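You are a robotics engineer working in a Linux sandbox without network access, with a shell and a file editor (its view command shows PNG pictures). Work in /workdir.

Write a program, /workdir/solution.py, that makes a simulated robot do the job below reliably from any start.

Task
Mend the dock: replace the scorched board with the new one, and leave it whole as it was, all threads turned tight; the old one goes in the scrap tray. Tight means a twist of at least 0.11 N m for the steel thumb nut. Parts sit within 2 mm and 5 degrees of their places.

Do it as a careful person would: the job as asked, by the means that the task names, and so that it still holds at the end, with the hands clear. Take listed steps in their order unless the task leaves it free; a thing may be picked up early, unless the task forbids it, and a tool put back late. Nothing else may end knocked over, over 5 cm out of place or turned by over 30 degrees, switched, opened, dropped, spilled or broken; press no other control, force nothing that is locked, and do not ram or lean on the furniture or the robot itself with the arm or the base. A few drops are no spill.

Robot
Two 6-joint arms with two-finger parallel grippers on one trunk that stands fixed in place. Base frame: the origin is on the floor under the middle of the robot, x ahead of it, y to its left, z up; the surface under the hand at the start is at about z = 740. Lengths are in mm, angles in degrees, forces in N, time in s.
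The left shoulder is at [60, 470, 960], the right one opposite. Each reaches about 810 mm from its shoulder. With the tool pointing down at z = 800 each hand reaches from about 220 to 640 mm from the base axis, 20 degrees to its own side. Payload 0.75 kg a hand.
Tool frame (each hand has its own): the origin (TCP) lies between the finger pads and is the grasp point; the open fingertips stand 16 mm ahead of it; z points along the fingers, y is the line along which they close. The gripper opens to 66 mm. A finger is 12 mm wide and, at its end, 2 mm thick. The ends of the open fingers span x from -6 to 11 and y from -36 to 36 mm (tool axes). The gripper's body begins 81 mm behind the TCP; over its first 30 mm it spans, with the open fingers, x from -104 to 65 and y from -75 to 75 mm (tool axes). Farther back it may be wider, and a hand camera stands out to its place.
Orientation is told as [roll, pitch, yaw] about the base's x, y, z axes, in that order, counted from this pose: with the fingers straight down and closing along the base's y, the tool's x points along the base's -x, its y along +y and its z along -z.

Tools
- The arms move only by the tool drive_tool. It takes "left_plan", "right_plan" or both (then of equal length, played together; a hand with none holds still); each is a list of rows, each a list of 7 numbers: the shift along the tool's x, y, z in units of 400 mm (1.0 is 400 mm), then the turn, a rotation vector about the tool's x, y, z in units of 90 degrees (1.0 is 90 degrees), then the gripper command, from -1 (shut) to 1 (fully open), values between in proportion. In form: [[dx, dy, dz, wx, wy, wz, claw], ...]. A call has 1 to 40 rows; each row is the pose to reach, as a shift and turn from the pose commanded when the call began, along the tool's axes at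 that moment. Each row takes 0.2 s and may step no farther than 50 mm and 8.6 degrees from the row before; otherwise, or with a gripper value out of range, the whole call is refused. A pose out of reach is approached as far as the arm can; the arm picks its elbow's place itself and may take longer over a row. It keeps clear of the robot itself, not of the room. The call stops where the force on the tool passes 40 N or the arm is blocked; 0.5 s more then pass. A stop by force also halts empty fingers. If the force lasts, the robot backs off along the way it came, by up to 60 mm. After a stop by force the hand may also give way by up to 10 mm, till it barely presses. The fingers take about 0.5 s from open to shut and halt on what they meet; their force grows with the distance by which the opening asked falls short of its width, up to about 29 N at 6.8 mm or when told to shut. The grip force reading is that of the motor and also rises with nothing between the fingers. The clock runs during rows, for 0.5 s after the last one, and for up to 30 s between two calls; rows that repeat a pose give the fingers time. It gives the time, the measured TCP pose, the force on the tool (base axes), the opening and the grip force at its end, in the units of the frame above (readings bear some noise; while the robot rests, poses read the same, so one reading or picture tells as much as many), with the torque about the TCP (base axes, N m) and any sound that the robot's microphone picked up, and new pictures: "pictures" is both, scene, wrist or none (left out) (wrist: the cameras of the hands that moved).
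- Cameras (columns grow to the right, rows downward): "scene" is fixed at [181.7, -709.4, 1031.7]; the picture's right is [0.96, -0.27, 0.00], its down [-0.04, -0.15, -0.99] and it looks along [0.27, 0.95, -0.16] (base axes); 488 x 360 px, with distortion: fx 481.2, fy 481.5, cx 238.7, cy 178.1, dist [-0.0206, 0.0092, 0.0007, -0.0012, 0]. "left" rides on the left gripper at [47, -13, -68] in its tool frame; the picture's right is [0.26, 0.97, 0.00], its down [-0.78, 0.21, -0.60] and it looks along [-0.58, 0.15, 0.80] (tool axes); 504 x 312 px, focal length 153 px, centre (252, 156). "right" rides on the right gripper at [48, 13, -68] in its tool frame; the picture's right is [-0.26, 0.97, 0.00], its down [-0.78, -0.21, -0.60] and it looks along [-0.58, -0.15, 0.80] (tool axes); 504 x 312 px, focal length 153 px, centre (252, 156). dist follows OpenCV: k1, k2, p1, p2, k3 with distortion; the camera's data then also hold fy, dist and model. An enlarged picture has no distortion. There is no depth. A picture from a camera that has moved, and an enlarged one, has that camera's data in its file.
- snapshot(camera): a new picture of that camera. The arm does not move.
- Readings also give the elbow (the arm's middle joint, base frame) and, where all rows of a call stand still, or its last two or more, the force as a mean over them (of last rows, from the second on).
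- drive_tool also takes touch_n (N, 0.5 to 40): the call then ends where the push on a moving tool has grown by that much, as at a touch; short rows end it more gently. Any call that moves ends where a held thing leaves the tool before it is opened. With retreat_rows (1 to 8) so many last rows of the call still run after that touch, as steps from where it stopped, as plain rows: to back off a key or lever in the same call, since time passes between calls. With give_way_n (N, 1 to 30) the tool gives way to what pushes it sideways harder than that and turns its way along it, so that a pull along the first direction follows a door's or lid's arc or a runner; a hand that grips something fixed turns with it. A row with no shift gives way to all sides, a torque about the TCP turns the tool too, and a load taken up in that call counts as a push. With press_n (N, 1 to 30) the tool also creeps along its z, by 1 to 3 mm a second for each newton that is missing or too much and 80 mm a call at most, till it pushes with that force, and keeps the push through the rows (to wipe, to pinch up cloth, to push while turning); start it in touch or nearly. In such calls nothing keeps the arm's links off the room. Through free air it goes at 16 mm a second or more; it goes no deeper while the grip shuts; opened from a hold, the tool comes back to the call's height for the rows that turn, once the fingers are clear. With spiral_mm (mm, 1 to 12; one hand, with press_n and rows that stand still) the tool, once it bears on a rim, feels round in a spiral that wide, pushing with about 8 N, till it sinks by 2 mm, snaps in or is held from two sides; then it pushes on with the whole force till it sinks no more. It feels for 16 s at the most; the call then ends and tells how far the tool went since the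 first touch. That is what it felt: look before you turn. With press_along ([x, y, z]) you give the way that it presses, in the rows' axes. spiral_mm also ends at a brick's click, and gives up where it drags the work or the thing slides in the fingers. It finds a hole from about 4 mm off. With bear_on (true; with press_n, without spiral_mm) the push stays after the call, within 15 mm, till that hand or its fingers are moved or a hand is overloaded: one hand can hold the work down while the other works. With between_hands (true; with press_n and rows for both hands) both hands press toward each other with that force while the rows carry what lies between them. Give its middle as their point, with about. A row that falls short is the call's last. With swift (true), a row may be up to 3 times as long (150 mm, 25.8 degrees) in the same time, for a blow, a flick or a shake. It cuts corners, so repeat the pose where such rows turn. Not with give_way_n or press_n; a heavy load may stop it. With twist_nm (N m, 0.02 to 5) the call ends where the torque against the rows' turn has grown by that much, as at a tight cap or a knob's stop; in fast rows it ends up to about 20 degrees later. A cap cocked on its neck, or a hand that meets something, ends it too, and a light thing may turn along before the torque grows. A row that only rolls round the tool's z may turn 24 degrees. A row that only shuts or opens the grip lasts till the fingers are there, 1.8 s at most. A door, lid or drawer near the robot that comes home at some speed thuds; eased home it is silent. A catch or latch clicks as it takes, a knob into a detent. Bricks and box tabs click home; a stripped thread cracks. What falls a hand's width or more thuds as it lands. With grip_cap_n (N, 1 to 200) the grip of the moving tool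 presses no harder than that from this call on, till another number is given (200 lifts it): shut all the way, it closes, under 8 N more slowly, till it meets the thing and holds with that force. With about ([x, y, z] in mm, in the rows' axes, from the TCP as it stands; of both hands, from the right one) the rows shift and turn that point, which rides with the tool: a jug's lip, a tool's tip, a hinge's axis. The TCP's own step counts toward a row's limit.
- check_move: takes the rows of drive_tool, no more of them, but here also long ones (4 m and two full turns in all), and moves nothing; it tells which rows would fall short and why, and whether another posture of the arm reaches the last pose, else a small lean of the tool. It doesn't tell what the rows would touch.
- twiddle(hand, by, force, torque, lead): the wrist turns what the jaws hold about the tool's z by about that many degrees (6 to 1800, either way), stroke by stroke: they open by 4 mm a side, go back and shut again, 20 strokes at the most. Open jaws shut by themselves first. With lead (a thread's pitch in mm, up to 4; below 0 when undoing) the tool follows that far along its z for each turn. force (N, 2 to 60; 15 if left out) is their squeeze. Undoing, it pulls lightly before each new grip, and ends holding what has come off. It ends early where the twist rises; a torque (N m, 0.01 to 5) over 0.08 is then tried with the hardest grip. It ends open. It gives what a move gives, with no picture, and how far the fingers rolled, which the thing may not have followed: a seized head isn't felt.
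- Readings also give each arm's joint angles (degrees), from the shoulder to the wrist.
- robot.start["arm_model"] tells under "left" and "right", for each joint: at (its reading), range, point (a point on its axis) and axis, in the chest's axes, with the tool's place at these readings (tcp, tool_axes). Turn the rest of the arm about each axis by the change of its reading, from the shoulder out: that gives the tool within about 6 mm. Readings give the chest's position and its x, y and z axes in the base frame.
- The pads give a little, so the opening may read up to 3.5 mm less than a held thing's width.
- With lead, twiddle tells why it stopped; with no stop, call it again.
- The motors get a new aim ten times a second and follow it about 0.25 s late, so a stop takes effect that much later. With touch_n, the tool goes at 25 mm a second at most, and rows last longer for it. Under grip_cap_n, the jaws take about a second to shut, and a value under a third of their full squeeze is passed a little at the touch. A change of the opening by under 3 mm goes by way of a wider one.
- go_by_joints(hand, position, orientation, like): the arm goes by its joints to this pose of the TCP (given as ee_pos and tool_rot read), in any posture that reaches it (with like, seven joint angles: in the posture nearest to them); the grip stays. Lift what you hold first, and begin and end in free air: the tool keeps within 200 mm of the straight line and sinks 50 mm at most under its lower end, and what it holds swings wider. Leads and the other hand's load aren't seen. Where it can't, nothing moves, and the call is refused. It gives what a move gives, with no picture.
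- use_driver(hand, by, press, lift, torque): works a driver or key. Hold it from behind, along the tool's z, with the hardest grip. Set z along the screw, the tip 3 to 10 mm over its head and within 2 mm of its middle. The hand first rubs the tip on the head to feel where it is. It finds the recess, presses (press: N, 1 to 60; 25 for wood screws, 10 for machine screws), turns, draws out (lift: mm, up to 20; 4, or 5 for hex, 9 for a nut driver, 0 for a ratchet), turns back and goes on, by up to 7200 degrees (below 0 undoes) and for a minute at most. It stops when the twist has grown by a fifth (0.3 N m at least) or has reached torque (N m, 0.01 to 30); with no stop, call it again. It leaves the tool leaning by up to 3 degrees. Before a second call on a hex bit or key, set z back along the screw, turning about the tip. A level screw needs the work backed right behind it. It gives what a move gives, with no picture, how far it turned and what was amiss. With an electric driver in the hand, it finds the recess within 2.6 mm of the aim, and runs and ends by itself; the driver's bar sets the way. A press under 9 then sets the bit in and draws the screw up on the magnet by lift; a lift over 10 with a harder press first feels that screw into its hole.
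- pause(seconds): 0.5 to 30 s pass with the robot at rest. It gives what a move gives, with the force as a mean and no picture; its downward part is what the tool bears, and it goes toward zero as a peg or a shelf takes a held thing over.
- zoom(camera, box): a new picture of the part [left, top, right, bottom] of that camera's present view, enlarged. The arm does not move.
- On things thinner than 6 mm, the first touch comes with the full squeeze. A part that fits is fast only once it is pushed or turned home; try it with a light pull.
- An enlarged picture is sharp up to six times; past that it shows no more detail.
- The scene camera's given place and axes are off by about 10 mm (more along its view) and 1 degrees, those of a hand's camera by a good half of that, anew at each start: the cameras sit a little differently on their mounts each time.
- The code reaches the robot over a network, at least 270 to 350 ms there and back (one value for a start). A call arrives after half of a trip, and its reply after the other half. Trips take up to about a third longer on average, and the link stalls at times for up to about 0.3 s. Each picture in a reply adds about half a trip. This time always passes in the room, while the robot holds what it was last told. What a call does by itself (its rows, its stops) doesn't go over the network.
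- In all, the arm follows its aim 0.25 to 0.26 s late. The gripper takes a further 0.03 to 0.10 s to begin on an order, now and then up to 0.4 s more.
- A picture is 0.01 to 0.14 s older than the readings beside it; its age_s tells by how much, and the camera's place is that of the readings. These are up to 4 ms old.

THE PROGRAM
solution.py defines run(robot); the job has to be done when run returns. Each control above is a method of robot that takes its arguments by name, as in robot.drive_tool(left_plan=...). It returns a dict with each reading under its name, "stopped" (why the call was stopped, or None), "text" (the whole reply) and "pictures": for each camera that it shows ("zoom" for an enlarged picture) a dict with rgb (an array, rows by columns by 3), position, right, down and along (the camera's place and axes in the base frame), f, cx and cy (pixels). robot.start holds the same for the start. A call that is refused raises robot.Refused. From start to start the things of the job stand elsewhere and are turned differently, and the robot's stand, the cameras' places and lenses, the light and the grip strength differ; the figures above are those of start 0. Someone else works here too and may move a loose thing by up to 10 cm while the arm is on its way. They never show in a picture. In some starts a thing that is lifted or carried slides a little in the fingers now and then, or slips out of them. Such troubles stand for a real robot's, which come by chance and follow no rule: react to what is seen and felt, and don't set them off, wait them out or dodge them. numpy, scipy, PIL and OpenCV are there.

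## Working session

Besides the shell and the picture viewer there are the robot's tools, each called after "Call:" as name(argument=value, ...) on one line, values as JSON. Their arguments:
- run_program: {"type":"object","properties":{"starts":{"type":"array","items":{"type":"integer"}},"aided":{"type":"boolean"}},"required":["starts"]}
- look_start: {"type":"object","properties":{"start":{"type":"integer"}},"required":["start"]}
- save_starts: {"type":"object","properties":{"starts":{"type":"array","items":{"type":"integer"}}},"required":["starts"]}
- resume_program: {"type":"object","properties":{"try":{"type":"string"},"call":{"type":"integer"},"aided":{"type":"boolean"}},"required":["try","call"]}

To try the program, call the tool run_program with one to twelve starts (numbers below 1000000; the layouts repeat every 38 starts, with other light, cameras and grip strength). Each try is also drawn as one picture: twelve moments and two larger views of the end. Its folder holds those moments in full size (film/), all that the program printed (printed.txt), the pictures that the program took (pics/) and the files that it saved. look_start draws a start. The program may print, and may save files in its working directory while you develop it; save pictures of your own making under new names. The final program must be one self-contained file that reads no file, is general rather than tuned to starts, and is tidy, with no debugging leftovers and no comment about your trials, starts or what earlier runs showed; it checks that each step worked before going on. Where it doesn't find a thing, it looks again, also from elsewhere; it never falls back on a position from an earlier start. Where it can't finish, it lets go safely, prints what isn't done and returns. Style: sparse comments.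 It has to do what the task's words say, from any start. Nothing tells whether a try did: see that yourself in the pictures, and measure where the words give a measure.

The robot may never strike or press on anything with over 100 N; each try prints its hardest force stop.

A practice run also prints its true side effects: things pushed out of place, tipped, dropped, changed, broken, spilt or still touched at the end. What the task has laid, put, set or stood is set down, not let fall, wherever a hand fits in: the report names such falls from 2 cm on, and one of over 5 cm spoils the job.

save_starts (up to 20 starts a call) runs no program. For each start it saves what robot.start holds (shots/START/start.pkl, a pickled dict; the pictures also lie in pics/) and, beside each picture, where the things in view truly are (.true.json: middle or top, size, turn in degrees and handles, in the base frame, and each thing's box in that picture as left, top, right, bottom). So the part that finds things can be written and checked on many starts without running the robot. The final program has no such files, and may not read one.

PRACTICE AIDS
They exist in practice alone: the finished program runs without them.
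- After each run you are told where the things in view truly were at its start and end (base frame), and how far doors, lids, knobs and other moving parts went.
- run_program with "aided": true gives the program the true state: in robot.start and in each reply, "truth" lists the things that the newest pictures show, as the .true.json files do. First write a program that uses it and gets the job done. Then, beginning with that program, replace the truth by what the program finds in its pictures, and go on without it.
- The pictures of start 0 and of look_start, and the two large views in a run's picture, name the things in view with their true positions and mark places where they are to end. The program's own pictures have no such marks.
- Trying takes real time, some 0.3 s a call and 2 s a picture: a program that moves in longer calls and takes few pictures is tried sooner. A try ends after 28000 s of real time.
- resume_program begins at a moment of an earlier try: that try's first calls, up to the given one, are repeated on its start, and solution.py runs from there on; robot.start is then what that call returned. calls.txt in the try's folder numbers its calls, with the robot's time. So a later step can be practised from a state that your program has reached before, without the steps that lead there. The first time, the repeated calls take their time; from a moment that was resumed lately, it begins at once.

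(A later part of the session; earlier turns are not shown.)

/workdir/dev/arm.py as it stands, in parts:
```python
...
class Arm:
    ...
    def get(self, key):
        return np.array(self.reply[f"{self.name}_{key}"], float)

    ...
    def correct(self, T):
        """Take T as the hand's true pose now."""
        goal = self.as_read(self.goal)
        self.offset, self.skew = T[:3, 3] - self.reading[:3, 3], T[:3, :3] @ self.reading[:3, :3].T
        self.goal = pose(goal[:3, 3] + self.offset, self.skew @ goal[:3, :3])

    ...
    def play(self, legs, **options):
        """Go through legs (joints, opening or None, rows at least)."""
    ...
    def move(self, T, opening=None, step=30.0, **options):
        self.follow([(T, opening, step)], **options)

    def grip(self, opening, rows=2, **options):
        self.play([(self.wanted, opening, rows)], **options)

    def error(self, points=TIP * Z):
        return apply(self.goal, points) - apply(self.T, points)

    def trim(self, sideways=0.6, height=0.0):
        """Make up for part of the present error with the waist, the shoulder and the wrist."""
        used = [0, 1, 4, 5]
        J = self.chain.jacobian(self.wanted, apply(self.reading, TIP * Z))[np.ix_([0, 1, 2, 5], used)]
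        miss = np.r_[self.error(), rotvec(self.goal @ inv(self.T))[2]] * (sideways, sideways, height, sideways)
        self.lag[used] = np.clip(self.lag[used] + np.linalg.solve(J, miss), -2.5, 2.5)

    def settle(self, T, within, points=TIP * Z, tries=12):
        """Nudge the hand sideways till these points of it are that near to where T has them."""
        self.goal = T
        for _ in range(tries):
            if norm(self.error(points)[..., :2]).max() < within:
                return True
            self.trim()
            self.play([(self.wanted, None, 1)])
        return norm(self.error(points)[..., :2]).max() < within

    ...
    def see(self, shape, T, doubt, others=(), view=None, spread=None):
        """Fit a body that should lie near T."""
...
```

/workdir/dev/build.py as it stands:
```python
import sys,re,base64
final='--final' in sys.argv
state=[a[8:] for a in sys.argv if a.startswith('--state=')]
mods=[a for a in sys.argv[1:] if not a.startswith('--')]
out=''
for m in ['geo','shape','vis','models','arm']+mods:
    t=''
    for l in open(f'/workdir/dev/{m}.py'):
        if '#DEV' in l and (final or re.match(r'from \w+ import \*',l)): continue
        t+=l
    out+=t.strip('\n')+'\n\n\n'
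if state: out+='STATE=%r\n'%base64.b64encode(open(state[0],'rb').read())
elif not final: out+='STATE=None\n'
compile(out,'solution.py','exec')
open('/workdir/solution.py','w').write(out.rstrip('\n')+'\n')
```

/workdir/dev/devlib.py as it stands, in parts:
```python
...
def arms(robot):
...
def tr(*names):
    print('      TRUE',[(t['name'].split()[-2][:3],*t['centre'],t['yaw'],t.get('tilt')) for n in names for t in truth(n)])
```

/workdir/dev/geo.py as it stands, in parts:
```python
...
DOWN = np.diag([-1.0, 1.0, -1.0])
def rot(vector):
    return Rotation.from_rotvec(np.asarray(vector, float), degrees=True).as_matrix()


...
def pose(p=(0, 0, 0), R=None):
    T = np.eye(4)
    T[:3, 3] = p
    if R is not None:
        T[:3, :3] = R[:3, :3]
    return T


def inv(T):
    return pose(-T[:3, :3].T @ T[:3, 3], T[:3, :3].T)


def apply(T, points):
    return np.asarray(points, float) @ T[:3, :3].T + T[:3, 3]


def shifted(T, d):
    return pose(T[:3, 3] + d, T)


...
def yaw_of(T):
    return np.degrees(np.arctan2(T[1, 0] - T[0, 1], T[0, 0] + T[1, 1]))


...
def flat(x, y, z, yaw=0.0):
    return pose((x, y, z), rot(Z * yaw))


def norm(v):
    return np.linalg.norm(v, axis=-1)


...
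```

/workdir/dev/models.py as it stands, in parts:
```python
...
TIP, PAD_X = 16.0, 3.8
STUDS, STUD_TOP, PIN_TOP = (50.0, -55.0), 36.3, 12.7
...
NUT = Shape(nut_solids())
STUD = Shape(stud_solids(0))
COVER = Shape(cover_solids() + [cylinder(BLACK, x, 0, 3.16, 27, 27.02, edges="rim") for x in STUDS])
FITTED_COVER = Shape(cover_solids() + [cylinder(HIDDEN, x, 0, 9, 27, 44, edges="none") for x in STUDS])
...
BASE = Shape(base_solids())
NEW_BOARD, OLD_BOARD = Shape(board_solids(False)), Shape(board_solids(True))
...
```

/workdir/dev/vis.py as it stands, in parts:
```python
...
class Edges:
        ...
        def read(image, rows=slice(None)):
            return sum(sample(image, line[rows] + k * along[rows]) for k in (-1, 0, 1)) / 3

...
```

```bash
cd /workdir; head -88 runs/018_start3/printed.txt | cut -c1-150
```

```text
    <256> NEW_BOARD 0.93 0.91 at [375.4 147.9 823. ] -89.6 tilt 0.2 moved [-2.6 -0.8 -0.1] [ 0.  -0.3  0.3]
--- offset (0, 2.5)
  [257] 416.6 l [381.9 143.7 789.3] err [-1.5  1.1 -1.2] [ 0.1 -0.1 -0. ] F [-0.3 -0.4  2.3] Tz 0.04 q7 -44.2 gap 18.9 33.1
  [258] 418.3 l [381.9 143.5 778.4] err [-1.6  0.9 -1.1] [ 0.2 -0.  -0.1] F [-0.8  1.1  1.5] Tz 0.03 q7 -44.3 gap 18.9 32.8
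    <259> NEW_BOARD 0.95 0.93 at [382.  145.9 774.5] -90.1 tilt 0.4 moved [ 0.   0.  -0.1] [ 0.2 -0.2  0. ]
    <260> BASE 0.77 0.76 at [379.9 144.5 752.4] -89.9 tilt 0.1 moved [-1.1 -0.5  0.4] [-0.1  0.   0.1]
  [261] 420.8 l [383.6 143.  775.5] err [1.3 0.9 0.8] [ 0.2 -0.4 -0.1] F [-0.5  0.1  1.1] Tz -0.04 q7 -44.6 gap 18.9 33.4
  [262] 422.1 l [383.6 142.1 771.9] err [1.3 0.  1.2] [-0.  -0.5 -0.1] F [ 0.2 -1.   2.6] Tz -0.04 q7 -44.5 gap 18.9 32.7
    <263> BASE 0.78 0.61 at [380.1 144.2 751.6] -90.0 tilt 0.1 moved [ 0.2 -0.3 -0.4] [-0.1 -0.  -0. ]
  [264] 423.7 l [381.9 142.7 770.2] err [-0.6  0.8 -0.5] [ 0.2 -0.1  0.1] F [-2.3  2.4  0.7] Tz -0.03 q7 -44.4 gap 18.9 33.0
  [265] 424.8 l [382.6 141.7 769.4] err [ 0.1 -0.2 -1.3] [-0.1 -0.2  0.2] F [ 0.4 -0.3  0.6] Tz -0.01 q7 -44.4 gap 18.9 33.1
  [266] 426.2 l [383.  141.  767.9] err [ 0.5 -0.8  0.2] [-0.3 -0.3  0.1] F [-0.4  0.   3.7] Tz 0.02 q7 -44.5 gap 18.9 33.3
  [267] 427.6 l [383.2 140.8 767.8] err [ 0.7 -1.   2.6] [-0.3 -0.4  0.2] F [-0.6  0.6  8.5] Tz 0.09 q7 -44.3 gap 18.9 32.8
    <268> NEW_BOARD 0.94 0.93 at [383.3 143.2 763.8] -89.7 tilt 0.5 moved [-0.  0.  0.] [0.1 0.  0.1]
      TRUE [('new', 384.0, 144.0, 772.0, -90.0, 1), ('doc', 381.0, 145.0, 766.0, -90.0, 0)]
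height [1.03 3.24 6.83]
--- offset (2, 0)
  [269] 430.1 l [378.7 139.8 788.5] err [-1.3 -0.1 -2.2] [-0.1 -0.2  0.1] F [ 0.9  0.2 -4.1] Tz -0.06 q7 -44.2 gap 18.9 32.6
  [270] 431.7 l [379.4 139.  778.1] err [-0.6 -0.8 -1.6] [-0.2 -0.2  0.1] F [-1.2  0.7  1.8] Tz 0.02 q7 -44.2 gap 18.9 33.2
    <271> NEW_BOARD 0.95 0.94 at [379.5 141.4 774.2] -89.9 tilt 0.4 moved [ 0. -0.  0.] [-0.  -0.1  0. ]
    <272> BASE 0.81 0.53 at [380.1 144.  751.9] -90.0 tilt 0.0 moved [ 0.  -0.3 -0.1] [-0. -0. -0.]
  [273] 434.3 l [379.2 139.2 775.4] err [-0.8 -0.4  0.8] [-0.3 -0.4  0.1] F [ 0.6 -0.7  0.5] Tz 0.02 q7 -44.2 gap 18.9 33.1
  [274] 435.6 l [379.4 139.1 772.3] err [-0.6 -0.5  1.7] [-0.3 -0.4  0.1] F [ 0.2 -0.1  2.1] Tz -0.02 q7 -44.2 gap 18.9 33.0
    <275> BASE 0.78 0.33 at [380.  144.3 752. ] -89.9 tilt 0.0 moved [-0.1  0.4  0. ] [-0.  0.  0.]
  [276] 437.2 l [379.2 139.3 771.9] err [-0.8 -0.7  1.3] [-0.3 -0.4  0.1] F [-0.6 -0.1  1.2] Tz 0.07 q7 -44.2 gap 18.9 33.3
  [277] 438.2 l [379.  139.6 771.4] err [-1.  -0.3  0.8] [-0.2 -0.4  0.1] F [ 0.2 -0.3  1.9] Tz 0.05 q7 -44.2 gap 18.9 33.2
  [278] 439.2 l [379.9 140.2 771. ] err [-0.1  0.3  0.4] [-0.2 -0.3  0.2] F [-1.8  2.1  1.4] Tz 0.02 q7 -44.3 gap 18.9 32.7
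  [279] 440.7 l [380.2 140.4 768.2] err [0.2 0.5 0.6] [-0.2 -0.4  0.2] F [-0.1  0.1  1.8] Tz 0.01 q7 -44.3 gap 18.9 32.6
  [280] 442.1 l [380.  141.2 764.8] err [ 0.   1.2 -0.3] [-0.  -0.3  0.2] F [0.4 0.8 2.4] Tz 0.0 q7 -44.2 gap 18.9 33.0
    <281> NEW_BOARD 0.97 0.95 at [380.  143.6 760.8] -89.7 tilt 0.2 moved [-0.   0.  -0.1] [0.1 0.2 0. ]
      TRUE [('new', 381.0, 145.0, 769.0, -90.0, 0), ('doc', 381.0, 145.0, 766.0, -90.0, 0)]
height [0.76 0.01 3.82]
--- offset (0, -1.4)
  [282] 444.6 l [379.7 141.4 789.9] err [ 1.1 -0.5 -0.8] [-0.4 -0.6 -0.2] F [ 3.9 -4.3 -3. ] Tz -0.06 q7 -44.7 gap 18.9 32.9
  [283] 446.2 l [378.8 141.9 779.9] err [ 0.3 -0.1  0.2] [-0.3 -0.5 -0.3] F [-0.3  0.2  1.6] Tz 0.04 q7 -44.8 gap 18.9 32.5
    <284> NEW_BOARD 0.94 0.93 at [379.  144.2 776. ] -90.2 tilt 0.7 moved [0.  0.  0.1] [-0.1 -0.1  0. ]
    <285> BASE 0.77 0.67 at [379.9 143.8 752.1] -90.0 tilt 0.1 moved [-0.1 -0.5  0.1] [-0.1 -0.1 -0.1]
  [286] 448.9 l [379.2 141.6 773.7] err [ 0.8  0.2 -0.9] [-0.3 -0.5 -0.1] F [-0.4  0.1  1.1] Tz 0.04 q7 -44.7 gap 18.9 32.7
  [287] 450.1 l [379.7 141.3 771.5] err [ 1.3 -0.1  0.9] [-0.4 -0.6 -0.1] F [ 0.6 -1.   2.1] Tz 0.01 q7 -44.7 gap 18.9 32.6
    <288> BASE 0.80 0.65 at [380.2 143.7 752.1] -90.1 tilt 0.0 moved [ 0.3 -0.2  0.1] [ 0.  0. -0.]
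  [289] 451.7 l [377.7 143.3 769.3] err [-0.9  2.  -1.2] [0.2 0.  0.1] F [-3.   3.   0.8] Tz 0.0 q7 -44.6 gap 18.9 33.2
  [290] 452.8 l [378.6 142.4 769.1] err [-0.1  1.2 -1.4] [-0.  -0.2  0.1] F [-0.8  1.3  1.4] Tz 0.02 q7 -44.4 gap 18.9 33.0
  [291] 453.8 l [378.7 142.3 769.1] err [ 0.   1.1 -1.4] [-0.  -0.2  0.1] F [-1.5  1.   0.8] Tz 0.02 q7 -44.4 gap 18.9 33.1
  [292] 454.8 l [377.4 141.5 768.8] err [-1.3  0.3 -1.7] [ 0.1 -0.2  0.1] F [-2.5  3.3  1.6] Tz 0.03 q7 -44.3 gap 18.9 32.8
  [293] 455.8 l [378.3 140.7 768.6] err [-0.3 -0.6 -1.9] [-0.1 -0.4  0.1] F [-1.8  1.1  0.2] Tz 0.02 q7 -44.2 gap 18.9 33.2
  [294] 456.9 l [378.6 140.4 768.5] err [-0.1 -0.9 -2. ] [-0.2 -0.5  0.1] F [ 0.4 -0.6  1. ] Tz 0.04 q7 -44.2 gap 18.9 33.2
  [295] 457.9 l [379.  139.8 768.5] err [ 0.3 -1.5 -2. ] [-0.5 -0.5 -0.5] F [ 0.7 -1.8 -0.1] Tz -0.02 q7 -44.9 gap 18.9 32.9
  [296] 458.9 l [378.7 140.4 768.1] err [ 0.1 -0.8 -2.4] [-0.4 -0.4 -0.2] F [-0.7  1.7  0.4] Tz 0.03 q7 -44.6 gap 18.9 32.9
  [297] 460.0 l [378.7 140.5 768. ] err [ 0.1 -0.7 -2.5] [-0.3 -0.4 -0.1] F [ 1.6 -1.2  0.4] Tz 0.04 q7 -44.6 gap 18.9 32.8
  [298] 461.0 l [378.6 140.7 767.9] err [-0.  -0.5 -2.6] [-0.3 -0.4  0.1] F [ 1.1 -0.6 -0.3] Tz 0.0 q7 -44.4 gap 18.9 33.3
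  [299] 462.0 l [378.5 141.1 767.9] err [-0.1 -0.2 -2.6] [-0.2 -0.4  0.1] F [ 1.4 -1.2 -0.7] Tz 0.02 q7 -44.4 gap 18.9 32.7
  [300] 463.5 l [378.7 142.5 766.8] err [ 0.   1.2 -0.7] [-0.1 -0.3  0.1] F [-1.4  1.7  2.1] Tz 0.03 q7 -44.5 gap 18.9 33.6
  [301] 464.9 l [379.  141.9 766. ] err [0.4 0.6 1. ] [-0.1 -0.4  0.1] F [-2.2  1.1  3.4] Tz 0.06 q7 -44.5 gap 18.9 33.0
    <302> NEW_BOARD 0.95 0.93 at [379.1 144.3 762.1] -90.0 tilt 0.3 moved [-0. -0. -0.] [0.1 0.1 0. ]
      TRUE [('new', 380.0, 146.0, 770.0, -90.0, 0), ('doc', 380.0, 145.0, 766.0, -90.0, 0)]
height [-0.62 -1.05  5.11]
--- offset (0, 0)
  [303] 467.4 l [380.  143.5 787.9] err [-0.1  2.2 -2.7] [-0.1 -0.2  0. ] F [ 0.7 -0.3 -4. ] Tz -0.01 q7 -45.0 gap 18.9 33.3
  [304] 469.0 l [380.5 142.8 778.9] err [ 0.4  1.5 -0.7] [-0.1 -0.2  0. ] F [-1.1  1.5  2.1] Tz 0.06 q7 -44.9 gap 18.9 32.6
    <305> NEW_BOARD 0.96 0.95 at [380.6 145.2 775. ] -90.1 tilt 0.2 moved [0. 0. 0.] [-0. -0.  0.]
    <306> BASE 0.71 0.63 at [379.4 144.3 752.1] -90.0 tilt 0.0 moved [-0.8  0.6  0.1] [-0.  -0.   0.1]
  [307] 471.6 l [380.7 142.6 775. ] err [1.4 0.7 0.4] [-0.1 -0.1 -0. ] F [-1.   2.   1.1] Tz 0.01 q7 -44.8 gap 18.9 33.3
  [308] 472.9 l [380.6 141.2 772. ] err [ 1.3 -0.7  1.4] [-0.3 -0.3 -0. ] F [ 1.1 -0.2  1.3] Tz 0.03 q7 -44.7 gap 18.9 32.9
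    <309> BASE 0.79 0.59 at [379.2 144.2 751.8] -90.0 tilt 0.0 moved [-0.1 -0.1 -0.2] [ 0.  0. -0.]
  [310] 474.5 l [379.5 141.6 771.3] err [ 0.4 -0.2  0.7] [-0.3 -0.3 -0. ] F [ 1.1 -0.9  2.6] Tz 0.02 q7 -44.6 gap 18.9 32.5
  [311] 475.9 l [379.1 142.3 768.6] err [-0.   0.5  1. ] [-0.2 -0.2 -0. ] F [-0.8  0.3  1.6] Tz 0.04 q7 -44.6 gap 18.9 33.6
  [312] 477.4 l [379.3 141.8 767.4] err [0.2 0.  2.3] [-0.3 -0.3 -0. ] F [0.1 0.4 1.5] Tz 0.03 q7 -44.6 gap 18.9 33.0
    <313> NEW_BOARD 0.95 0.94 at [379.4 144.2 763.5] -90.0 tilt 0.3 moved [-0.  0. -0.] [0.  0.1 0. ]
      TRUE [('new', 380.0, 146.0, 771.0, -90.0, 0), ('doc', 380.0, 145.0, 766.0, -90.0, 0)]
height [-0.03  0.21  6.46]
  [314] 479.4 l [378.7 142.1 762.8] err [-0.4  0.3  0.2] [-0.1 -0.1 -0. ] F [-0.1  0.2  2.2] Tz 0.02 q7 -44.6 gap 18.9 32.3
  [315] 480.8 l [379.3 142.  761.3] err [0.1 0.3 1.2] [-0.3 -0.3 -0.1] F [ 1.  -1.   2.7] Tz 0.02 q7 -44.6 gap 18.9 32.8
    <316> NEW_BOARD 0.96 0.95 at [379.4 144.4 757.4] -90.2 tilt 0.3 moved [-0.  0.  0.] [ 0.  0. -0.]
      TRUE [('new', 380.0, 146.0, 765.0, -90.0, 1), ('doc', 380.0, 145.0, 766.0, -90.0, 0)]
height [-0.24  0.13  0.38]
  [317] 482.9 l [379.  142.1 760.4] err [-0.1  0.3  0.3] [-0.4 -0.4  0.3] F [ 0.3 -0.2  1.6] Tz 0.0 q7 -44.3 gap 29.7 0.1
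  [318] 486.1 l [377.3 143.4 802.4] err [-1.8  1.7 -2.7] [ 0.1 -0.1  0.4] F [ 1.4 -0.6 -3.4] Tz -0.04 q7 -44.2 gap 29.7 0.1
    <319> BASE 0.87 0.79 at [379.4 144.7 751.9] -89.9 tilt 0.1 moved [ 0.2  0.5 -0.1] [ 0.1 -0.   0.1]
    <320> NEW_BOARD 0.96 0.95 at [379.1 145.  756.7] -90.0 tilt 0.2 moved [-0.3  0.2 -0.3] [ 0.2  0.1 -0.1]
      TRUE [('new', 380.0, 146.0, 765.0, -90.0, 0), ('doc', 380.0, 145.0, 766.0, -90.0, 0)]
  [321] 488.5 l [377.4 144.1 827.7] err [-1.8  2.3 -2.5] [ 0.1 -0.3  0.3] F [ 0.6  0.8 -2.2] Tz -0.01 q7 -44.4 gap 29.7 0.1
STATE 321 board in
  [322] 491.7 l [360.1 -24.5 835.1] err [-0.9  3.3 -3.9] [0.3 0.2 0.1] F [-3.6  6.8  0.3] Tz 0.01 q7 -33.7 gap 65.7 0.2
  [323] 493.6 l [361.3 -26.6 800.2] err [0.4 1.2 1.2] [-0.1 -0.   0. ] F [ 1.1 -0.8  2.8] Tz 0.01 q7 -33.6 gap 65.7 0.0
    <324> COVER 0.99 0.96 at [362.1 -24.4 740.7] -90.2 tilt 0.3 moved [ 1.1 -0.4  0.7] [ 0.2 -0.3  0.8]
  [325] 496.0 l [361.1 -26.5 777.7] err [-0.9  1.7 -1.3] [0.1 0.2 0.4] F [-0.2  1.7  1.6] Tz 0.0 q7 -32.4 gap 65.7 0.0
  [326] 497.5 l [361.1 -26.  767.5] err [-1.   2.2 -2.5] [0.3 0.4 0.1] F [-3.4  6.9  2. ] Tz 0.01 q7 -32.6 gap 65.7 0.1
  [327] 498.5 l [362.4 -28.8 766.6] err [ 0.3 -0.6 -3.4] [-0.1 -0.   0.2] F [-1.6  2.4  1.7] Tz 0.03 q7 -32.4 gap 65.7 0.1
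```

```bash
cd /workdir/dev; python3 - <<'EOF'
s=open('arm.py').read()
s=s.replace('''                return True
            self.trim()
            self.play''','''                return True
            self.trim(min(0.5, 0.8 / norm(self.error()[:2])))
            self.way[1] = -0.1
            self.play''')
open('arm.py','w').write(s)
EOF
cat > e11.py <<'EOF'
from devlib import *  #DEV
def job(robot):
    a,b,save,ex=arms(robot)
    W=dict(D=ex['D'])
    def look(shape,T,doubt,others=(),least=.6):
        F=a.see(shape,T,doubt,others); assert F.merit>least
        L=flat(*F.T[:2,3],T[2,3],yaw_of(F.T)); a.correct(L@inv(F.T)@a.T); return L
    def held(shape,H,doubt=(2,2,2,1,3,1)):
        F=a.see(shape,a.T@H,doubt); assert F.merit>.5
        return inv(a.T)@F.T
    def insert(shape,H,seat,clear,keys,offs,name):
        for off in offs:
            G=lambda h:seat@pose((*off,h))@inv(H)
            print('--- offset',off)
            a.move(G(clear+20),step=6); a.move(G(clear+9),step=3); a.trim(.5,.5)
            H=held(shape,H)
            a.move(G(clear+2.5),step=2)
            a.settle(G(clear+2.5),.5,apply(H,keys))
            for h in np.arange(clear-1,-6,-2.):
                a.move(G(h),step=1); z=(inv(seat)@a.T@H)[2,3]
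                if a.get('contact_force')[2]>5 or z<.3: break
            H=held(shape,H); tr(name,'base'); print('height',(inv(seat)@a.T@H)[:3,3])
    def pick(shape,T,grasp,op,doubt=(6,6,3,1,1,3)):
        a.lag*=0
        a.move(shifted(T@grasp,85*Z),opening=op); a.move(shifted(T@grasp,45*Z),step=8)
        T=look(shape,T,doubt); G=T@grasp
        a.move(shifted(G,25*Z),step=4); a.trim(.5,.5); a.move(shifted(G,16*Z),step=3); a.settle(a.goal,1.5); a.move(G,step=3); a.settle(G,1)
        H=inv(a.T)@T; a.grip(0,grip_cap_n=200)
        a.move(shifted(G,70*Z),step=6)
        return held(shape,H)
    grasp=pose((0,0,14),DOWN)@pose((-PAD_X,0,-TIP))
    a.move(W['D']@pose(30*Z)@grasp,66,step=4)
    W['D']=look(BASE,W['D'],(3,3,2,.3,.3,.5),[(NEW_BOARD,W['D']@pose(5*Z))]); frame=(a.offset,a.skew)
    a.move(shifted(a.goal,30*Z))
    H=pick(COVER,flat(361,-24,740,-91),grasp,66); a.offset,a.skew=frame; a.lag*=0
    a.move(W['D']@pose(58*Z)@inv(H),step=15); a.move(W['D']@pose(42*Z)@inv(H),step=4); a.settle(a.goal,2)
    insert(COVER,H,W['D'],12.3,[(x,0,27) for x in STUDS],[(0,2.6),(1.8,0),(0,-1.5),(0,0)],'cover')
    a.grip(66); a.move(shifted(a.goal,70*Z),step=5)
    W['D']=look(FITTED_COVER,W['D'],(3,3,2,.5,.5,1))
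    save('cover on',D=W['D'])
    grasp=pose((0,0,2.5),DOWN)@pose((-1.5,0,-TIP))
    H=pick(NUT,flat(312,268,740,-40),grasp,26,(5,5,3,.2,.2,.01)); a.lag*=0
    S=W['D']@flat(STUDS[1],0,32,50)
    a.move(S@pose(45*Z)@inv(H),step=15); a.move(S@pose(28*Z)@inv(H),step=4)
    W['D']=look(FITTED_COVER,W['D'],(3,3,2,.5,.5,1),[(NUT,a.T@H)])
    F=a.see(STUD,W['D']@flat(STUDS[1],0,0),(1,1,.1,.01,.01,.01),[(NUT,a.T@H),(COVER,W['D'])])
    S=F.T@flat(0,0,32,50)
    insert(NUT,H,S,4.3,[(0,0,0)],[(0,2),(1.5,0),(0,-1.2),(0,0)],'nut')
    a.grip(21); a.see(NUT,S,(2,2,3,3,3,.01),[(COVER,W['D'])]); tr('nut')
    save('nut placed',D=W['D'],S=S)
    G=S@pose((0,0,1.7),DOWN)@pose((0,0,-TIP)); a.move(G); a.settle(G,1.2)
    def stroke(q7,op,wait,**kw):
        q=a.wanted.copy(); a.goal=a.goal@pose(R=rot((q[5]-q7)*Z)); q[5]=q7; a.way[1]=0
        a.play([(a.wanted,op,wait),(q,op,1)],**kw)
    for k in range(9):
        stroke(168,21,1); a.settle(a.goal,1.5)
        stroke(-168,0,2,grip_cap_n=5); a.see(NUT,S@pose(-.6*k*Z),(2,2,3,1,1,.01),[(COVER,W['D'])]); tr('nut','base')
    save('run down',D=W['D'],S=S)
EOF
python3 build.py devlib e11 --state=../runs/018_start3/state_321.pkl
```

```text
(no output)
```

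Call:
resume_program(try="018_start3", call=321, aided=true)

```text
start 3: the program crashed; ended at 767 s after 186 calls; force stops 0; side effects: dock nut is still touched; picture: runs/019_start3/film.png
truly, at the start (base frame, mm): new board middle [263.0, 157.0, 748.0], turned 141.0 degrees; dock cover middle [380.0, 145.0, 768.0], turned -90.0 degrees; steel thumb nut middle [380.0, 200.0, 784.0], turned -90.0 degrees; steel thumb nut middle [380.0, 95.0, 784.0], turned -90.0 degrees; scrap tray top [495.0, 259.0, 744.0], turned -103.0 degrees; dock base middle [380.0, 145.0, 766.0], turned -90.0 degrees; scrap tray middle [495.0, 259.0, 750.0], turned -103.0 degrees; dock leaflet middle [689.0, 88.0, 873.0], turned -98.0 degrees
truly, at the end (base frame, mm): new board middle [379.0, 153.0, 769.0], turned -89.0 degrees; dock cover middle [379.0, 152.0, 772.0], turned -89.0 degrees; steel thumb nut middle [377.0, 207.0, 790.0], turned -82.0 degrees; steel thumb nut middle [352.0, 279.0, 745.0], turned -80.0 degrees; scorched board middle [497.0, 259.0, 752.0], turned -103.0 degrees; scrap tray top [495.0, 259.0, 744.0], turned -103.0 degrees; dock base middle [379.0, 153.0, 770.0], turned -89.0 degrees; scrap tray middle [495.0, 259.0, 750.0], turned -103.0 degrees; middle frame middle [490.0, -380.0, 751.0], turned -92.0 degrees; dock leaflet middle [689.0, 88.0, 873.0], turned -98.0 degrees; back shell middle [495.0, -600.0, 763.0], turned -90.0 degrees; screen unit middle [620.0, -390.0, 746.0], turned -88.0 degrees
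] F [ 0.2  0.5 -0.2] Tz 0.02 q7 168.2 gap 20.1 0.1
  [498] 736.9 l [379.4 204.5 785.4] err [-0.6  1.  -0.3] [-0.4 -0.4 -0.3] F [0.8 0.1 1.1] Tz -0.01 q7 -168.3 gap 13.5 5.7
    <499> NUT 0.86 0.80 at [380.2 203.9 784.4] -40.1 tilt 0.5 moved [0.2 0.4 2.2] [0.4 0.2 0. ]
      TRUE [('thu', 381.0, 205.0, 790.0, 85.0, 2), ('thu', 352.0, 279.0, 745.0, -80.0, 0), ('doc', 380.0, 150.0, 769.0, -91.0, 2)]
  [500] 741.9 l [379.2 203.6 785.7] err [-0.8  0.1  0. ] [-0.5 -0.3 -0.2] F [-1.2  1.   0.6] Tz -0.03 q7 167.7 gap 20.4 0.1
  [501] 746.5 l [379.8 203.5 786. ] err [-0.2  0.   0.3] [-0.4 -0.6 -0.2] F [-0.2 -0.6  0.2] Tz 0.02 q7 -168.0 gap 13.5 5.7
    <502> NUT 0.86 0.82 at [380.2 203.1 784. ] -40.1 tilt 0.4 moved [ 0.2 -0.4  2.4] [0.3 0.3 0. ]
      TRUE [('thu', 381.0, 204.0, 790.0, 130.0, 2), ('thu', 352.0, 279.0, 745.0, -80.0, 0), ('doc', 380.0, 150.0, 769.0, -91.0, 2)]
  [503] 751.3 l [379.8 203.9 785.8] err [-0.2  0.5  0.1] [-0.3 -0.6 -0.3] F [-0.6  0.4  0.1] Tz 0.02 q7 167.9 gap 20.7 0.1
  [504] 756.1 l [380.3 203.4 786. ] err [ 0.3 -0.1  0.3] [-0.4 -0.6 -0.1] F [ 1.7 -0.4  0.5] Tz 0.07 q7 -168.1 gap 13.5 3.1
    <505> NUT 0.89 0.85 at [379.7 203.5 783. ] -40.1 tilt 0.5 moved [-0.3 -0.   2. ] [0.4 0.3 0. ]
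      TRUE [('thu', 380.0, 204.0, 789.0, 175.0, 2), ('thu', 352.0, 279.0, 745.0, -80.0, 0), ('doc', 380.0, 150.0, 769.0, -90.0, 2)]
  [506] 760.9 l [379.2 203.1 786.1] err [-0.8 -0.4  0.4] [-0.4 -0.4 -0.2] F [-2.3  2.3 -0.1] Tz 0.02 q7 167.8 gap 20.7 0.0
  [507] 766.4 l [382.9 202.7 787.3] err [ 2.9 -0.7  1.6] [-0.6 -0.9  0.4] F [-0.3  1.3 -0.1] Tz 0.01 q7 -167.5 gap 10.8 6.4 stopped in row 17 (left hand): the held thing left the tool; the commanded pose is now the measured one
Traceback (most recent call last):
  File "solution.py", line 689, in run
    try: job(robot)
         ~~~^^^^^^^
  File "solution.py", line 758, in job
    stroke(-168,0,2,grip_cap_n=5); a.see(NUT,S@pose(-.6*k*Z),(2,2,3,1,1,.01),[(COVER,W['D'])]); tr('nut','base')
    ~~~~~~^^^^^^^^^^^^^^^^^^^^^^^
  File "solution.py", line 755, in stroke
    a.play([(a.wanted,op,wait),(q,op,1)],**kw)
    ~~~~~~^^^^^^^^^^^^^^^^^^^^^^^^^^^^^^^^^^^^
  File "solution.py", line 585, in play
    raise Failure(f"the {self.name} arm was stopped")
<run_path>.Failure: the left arm was stopped
```

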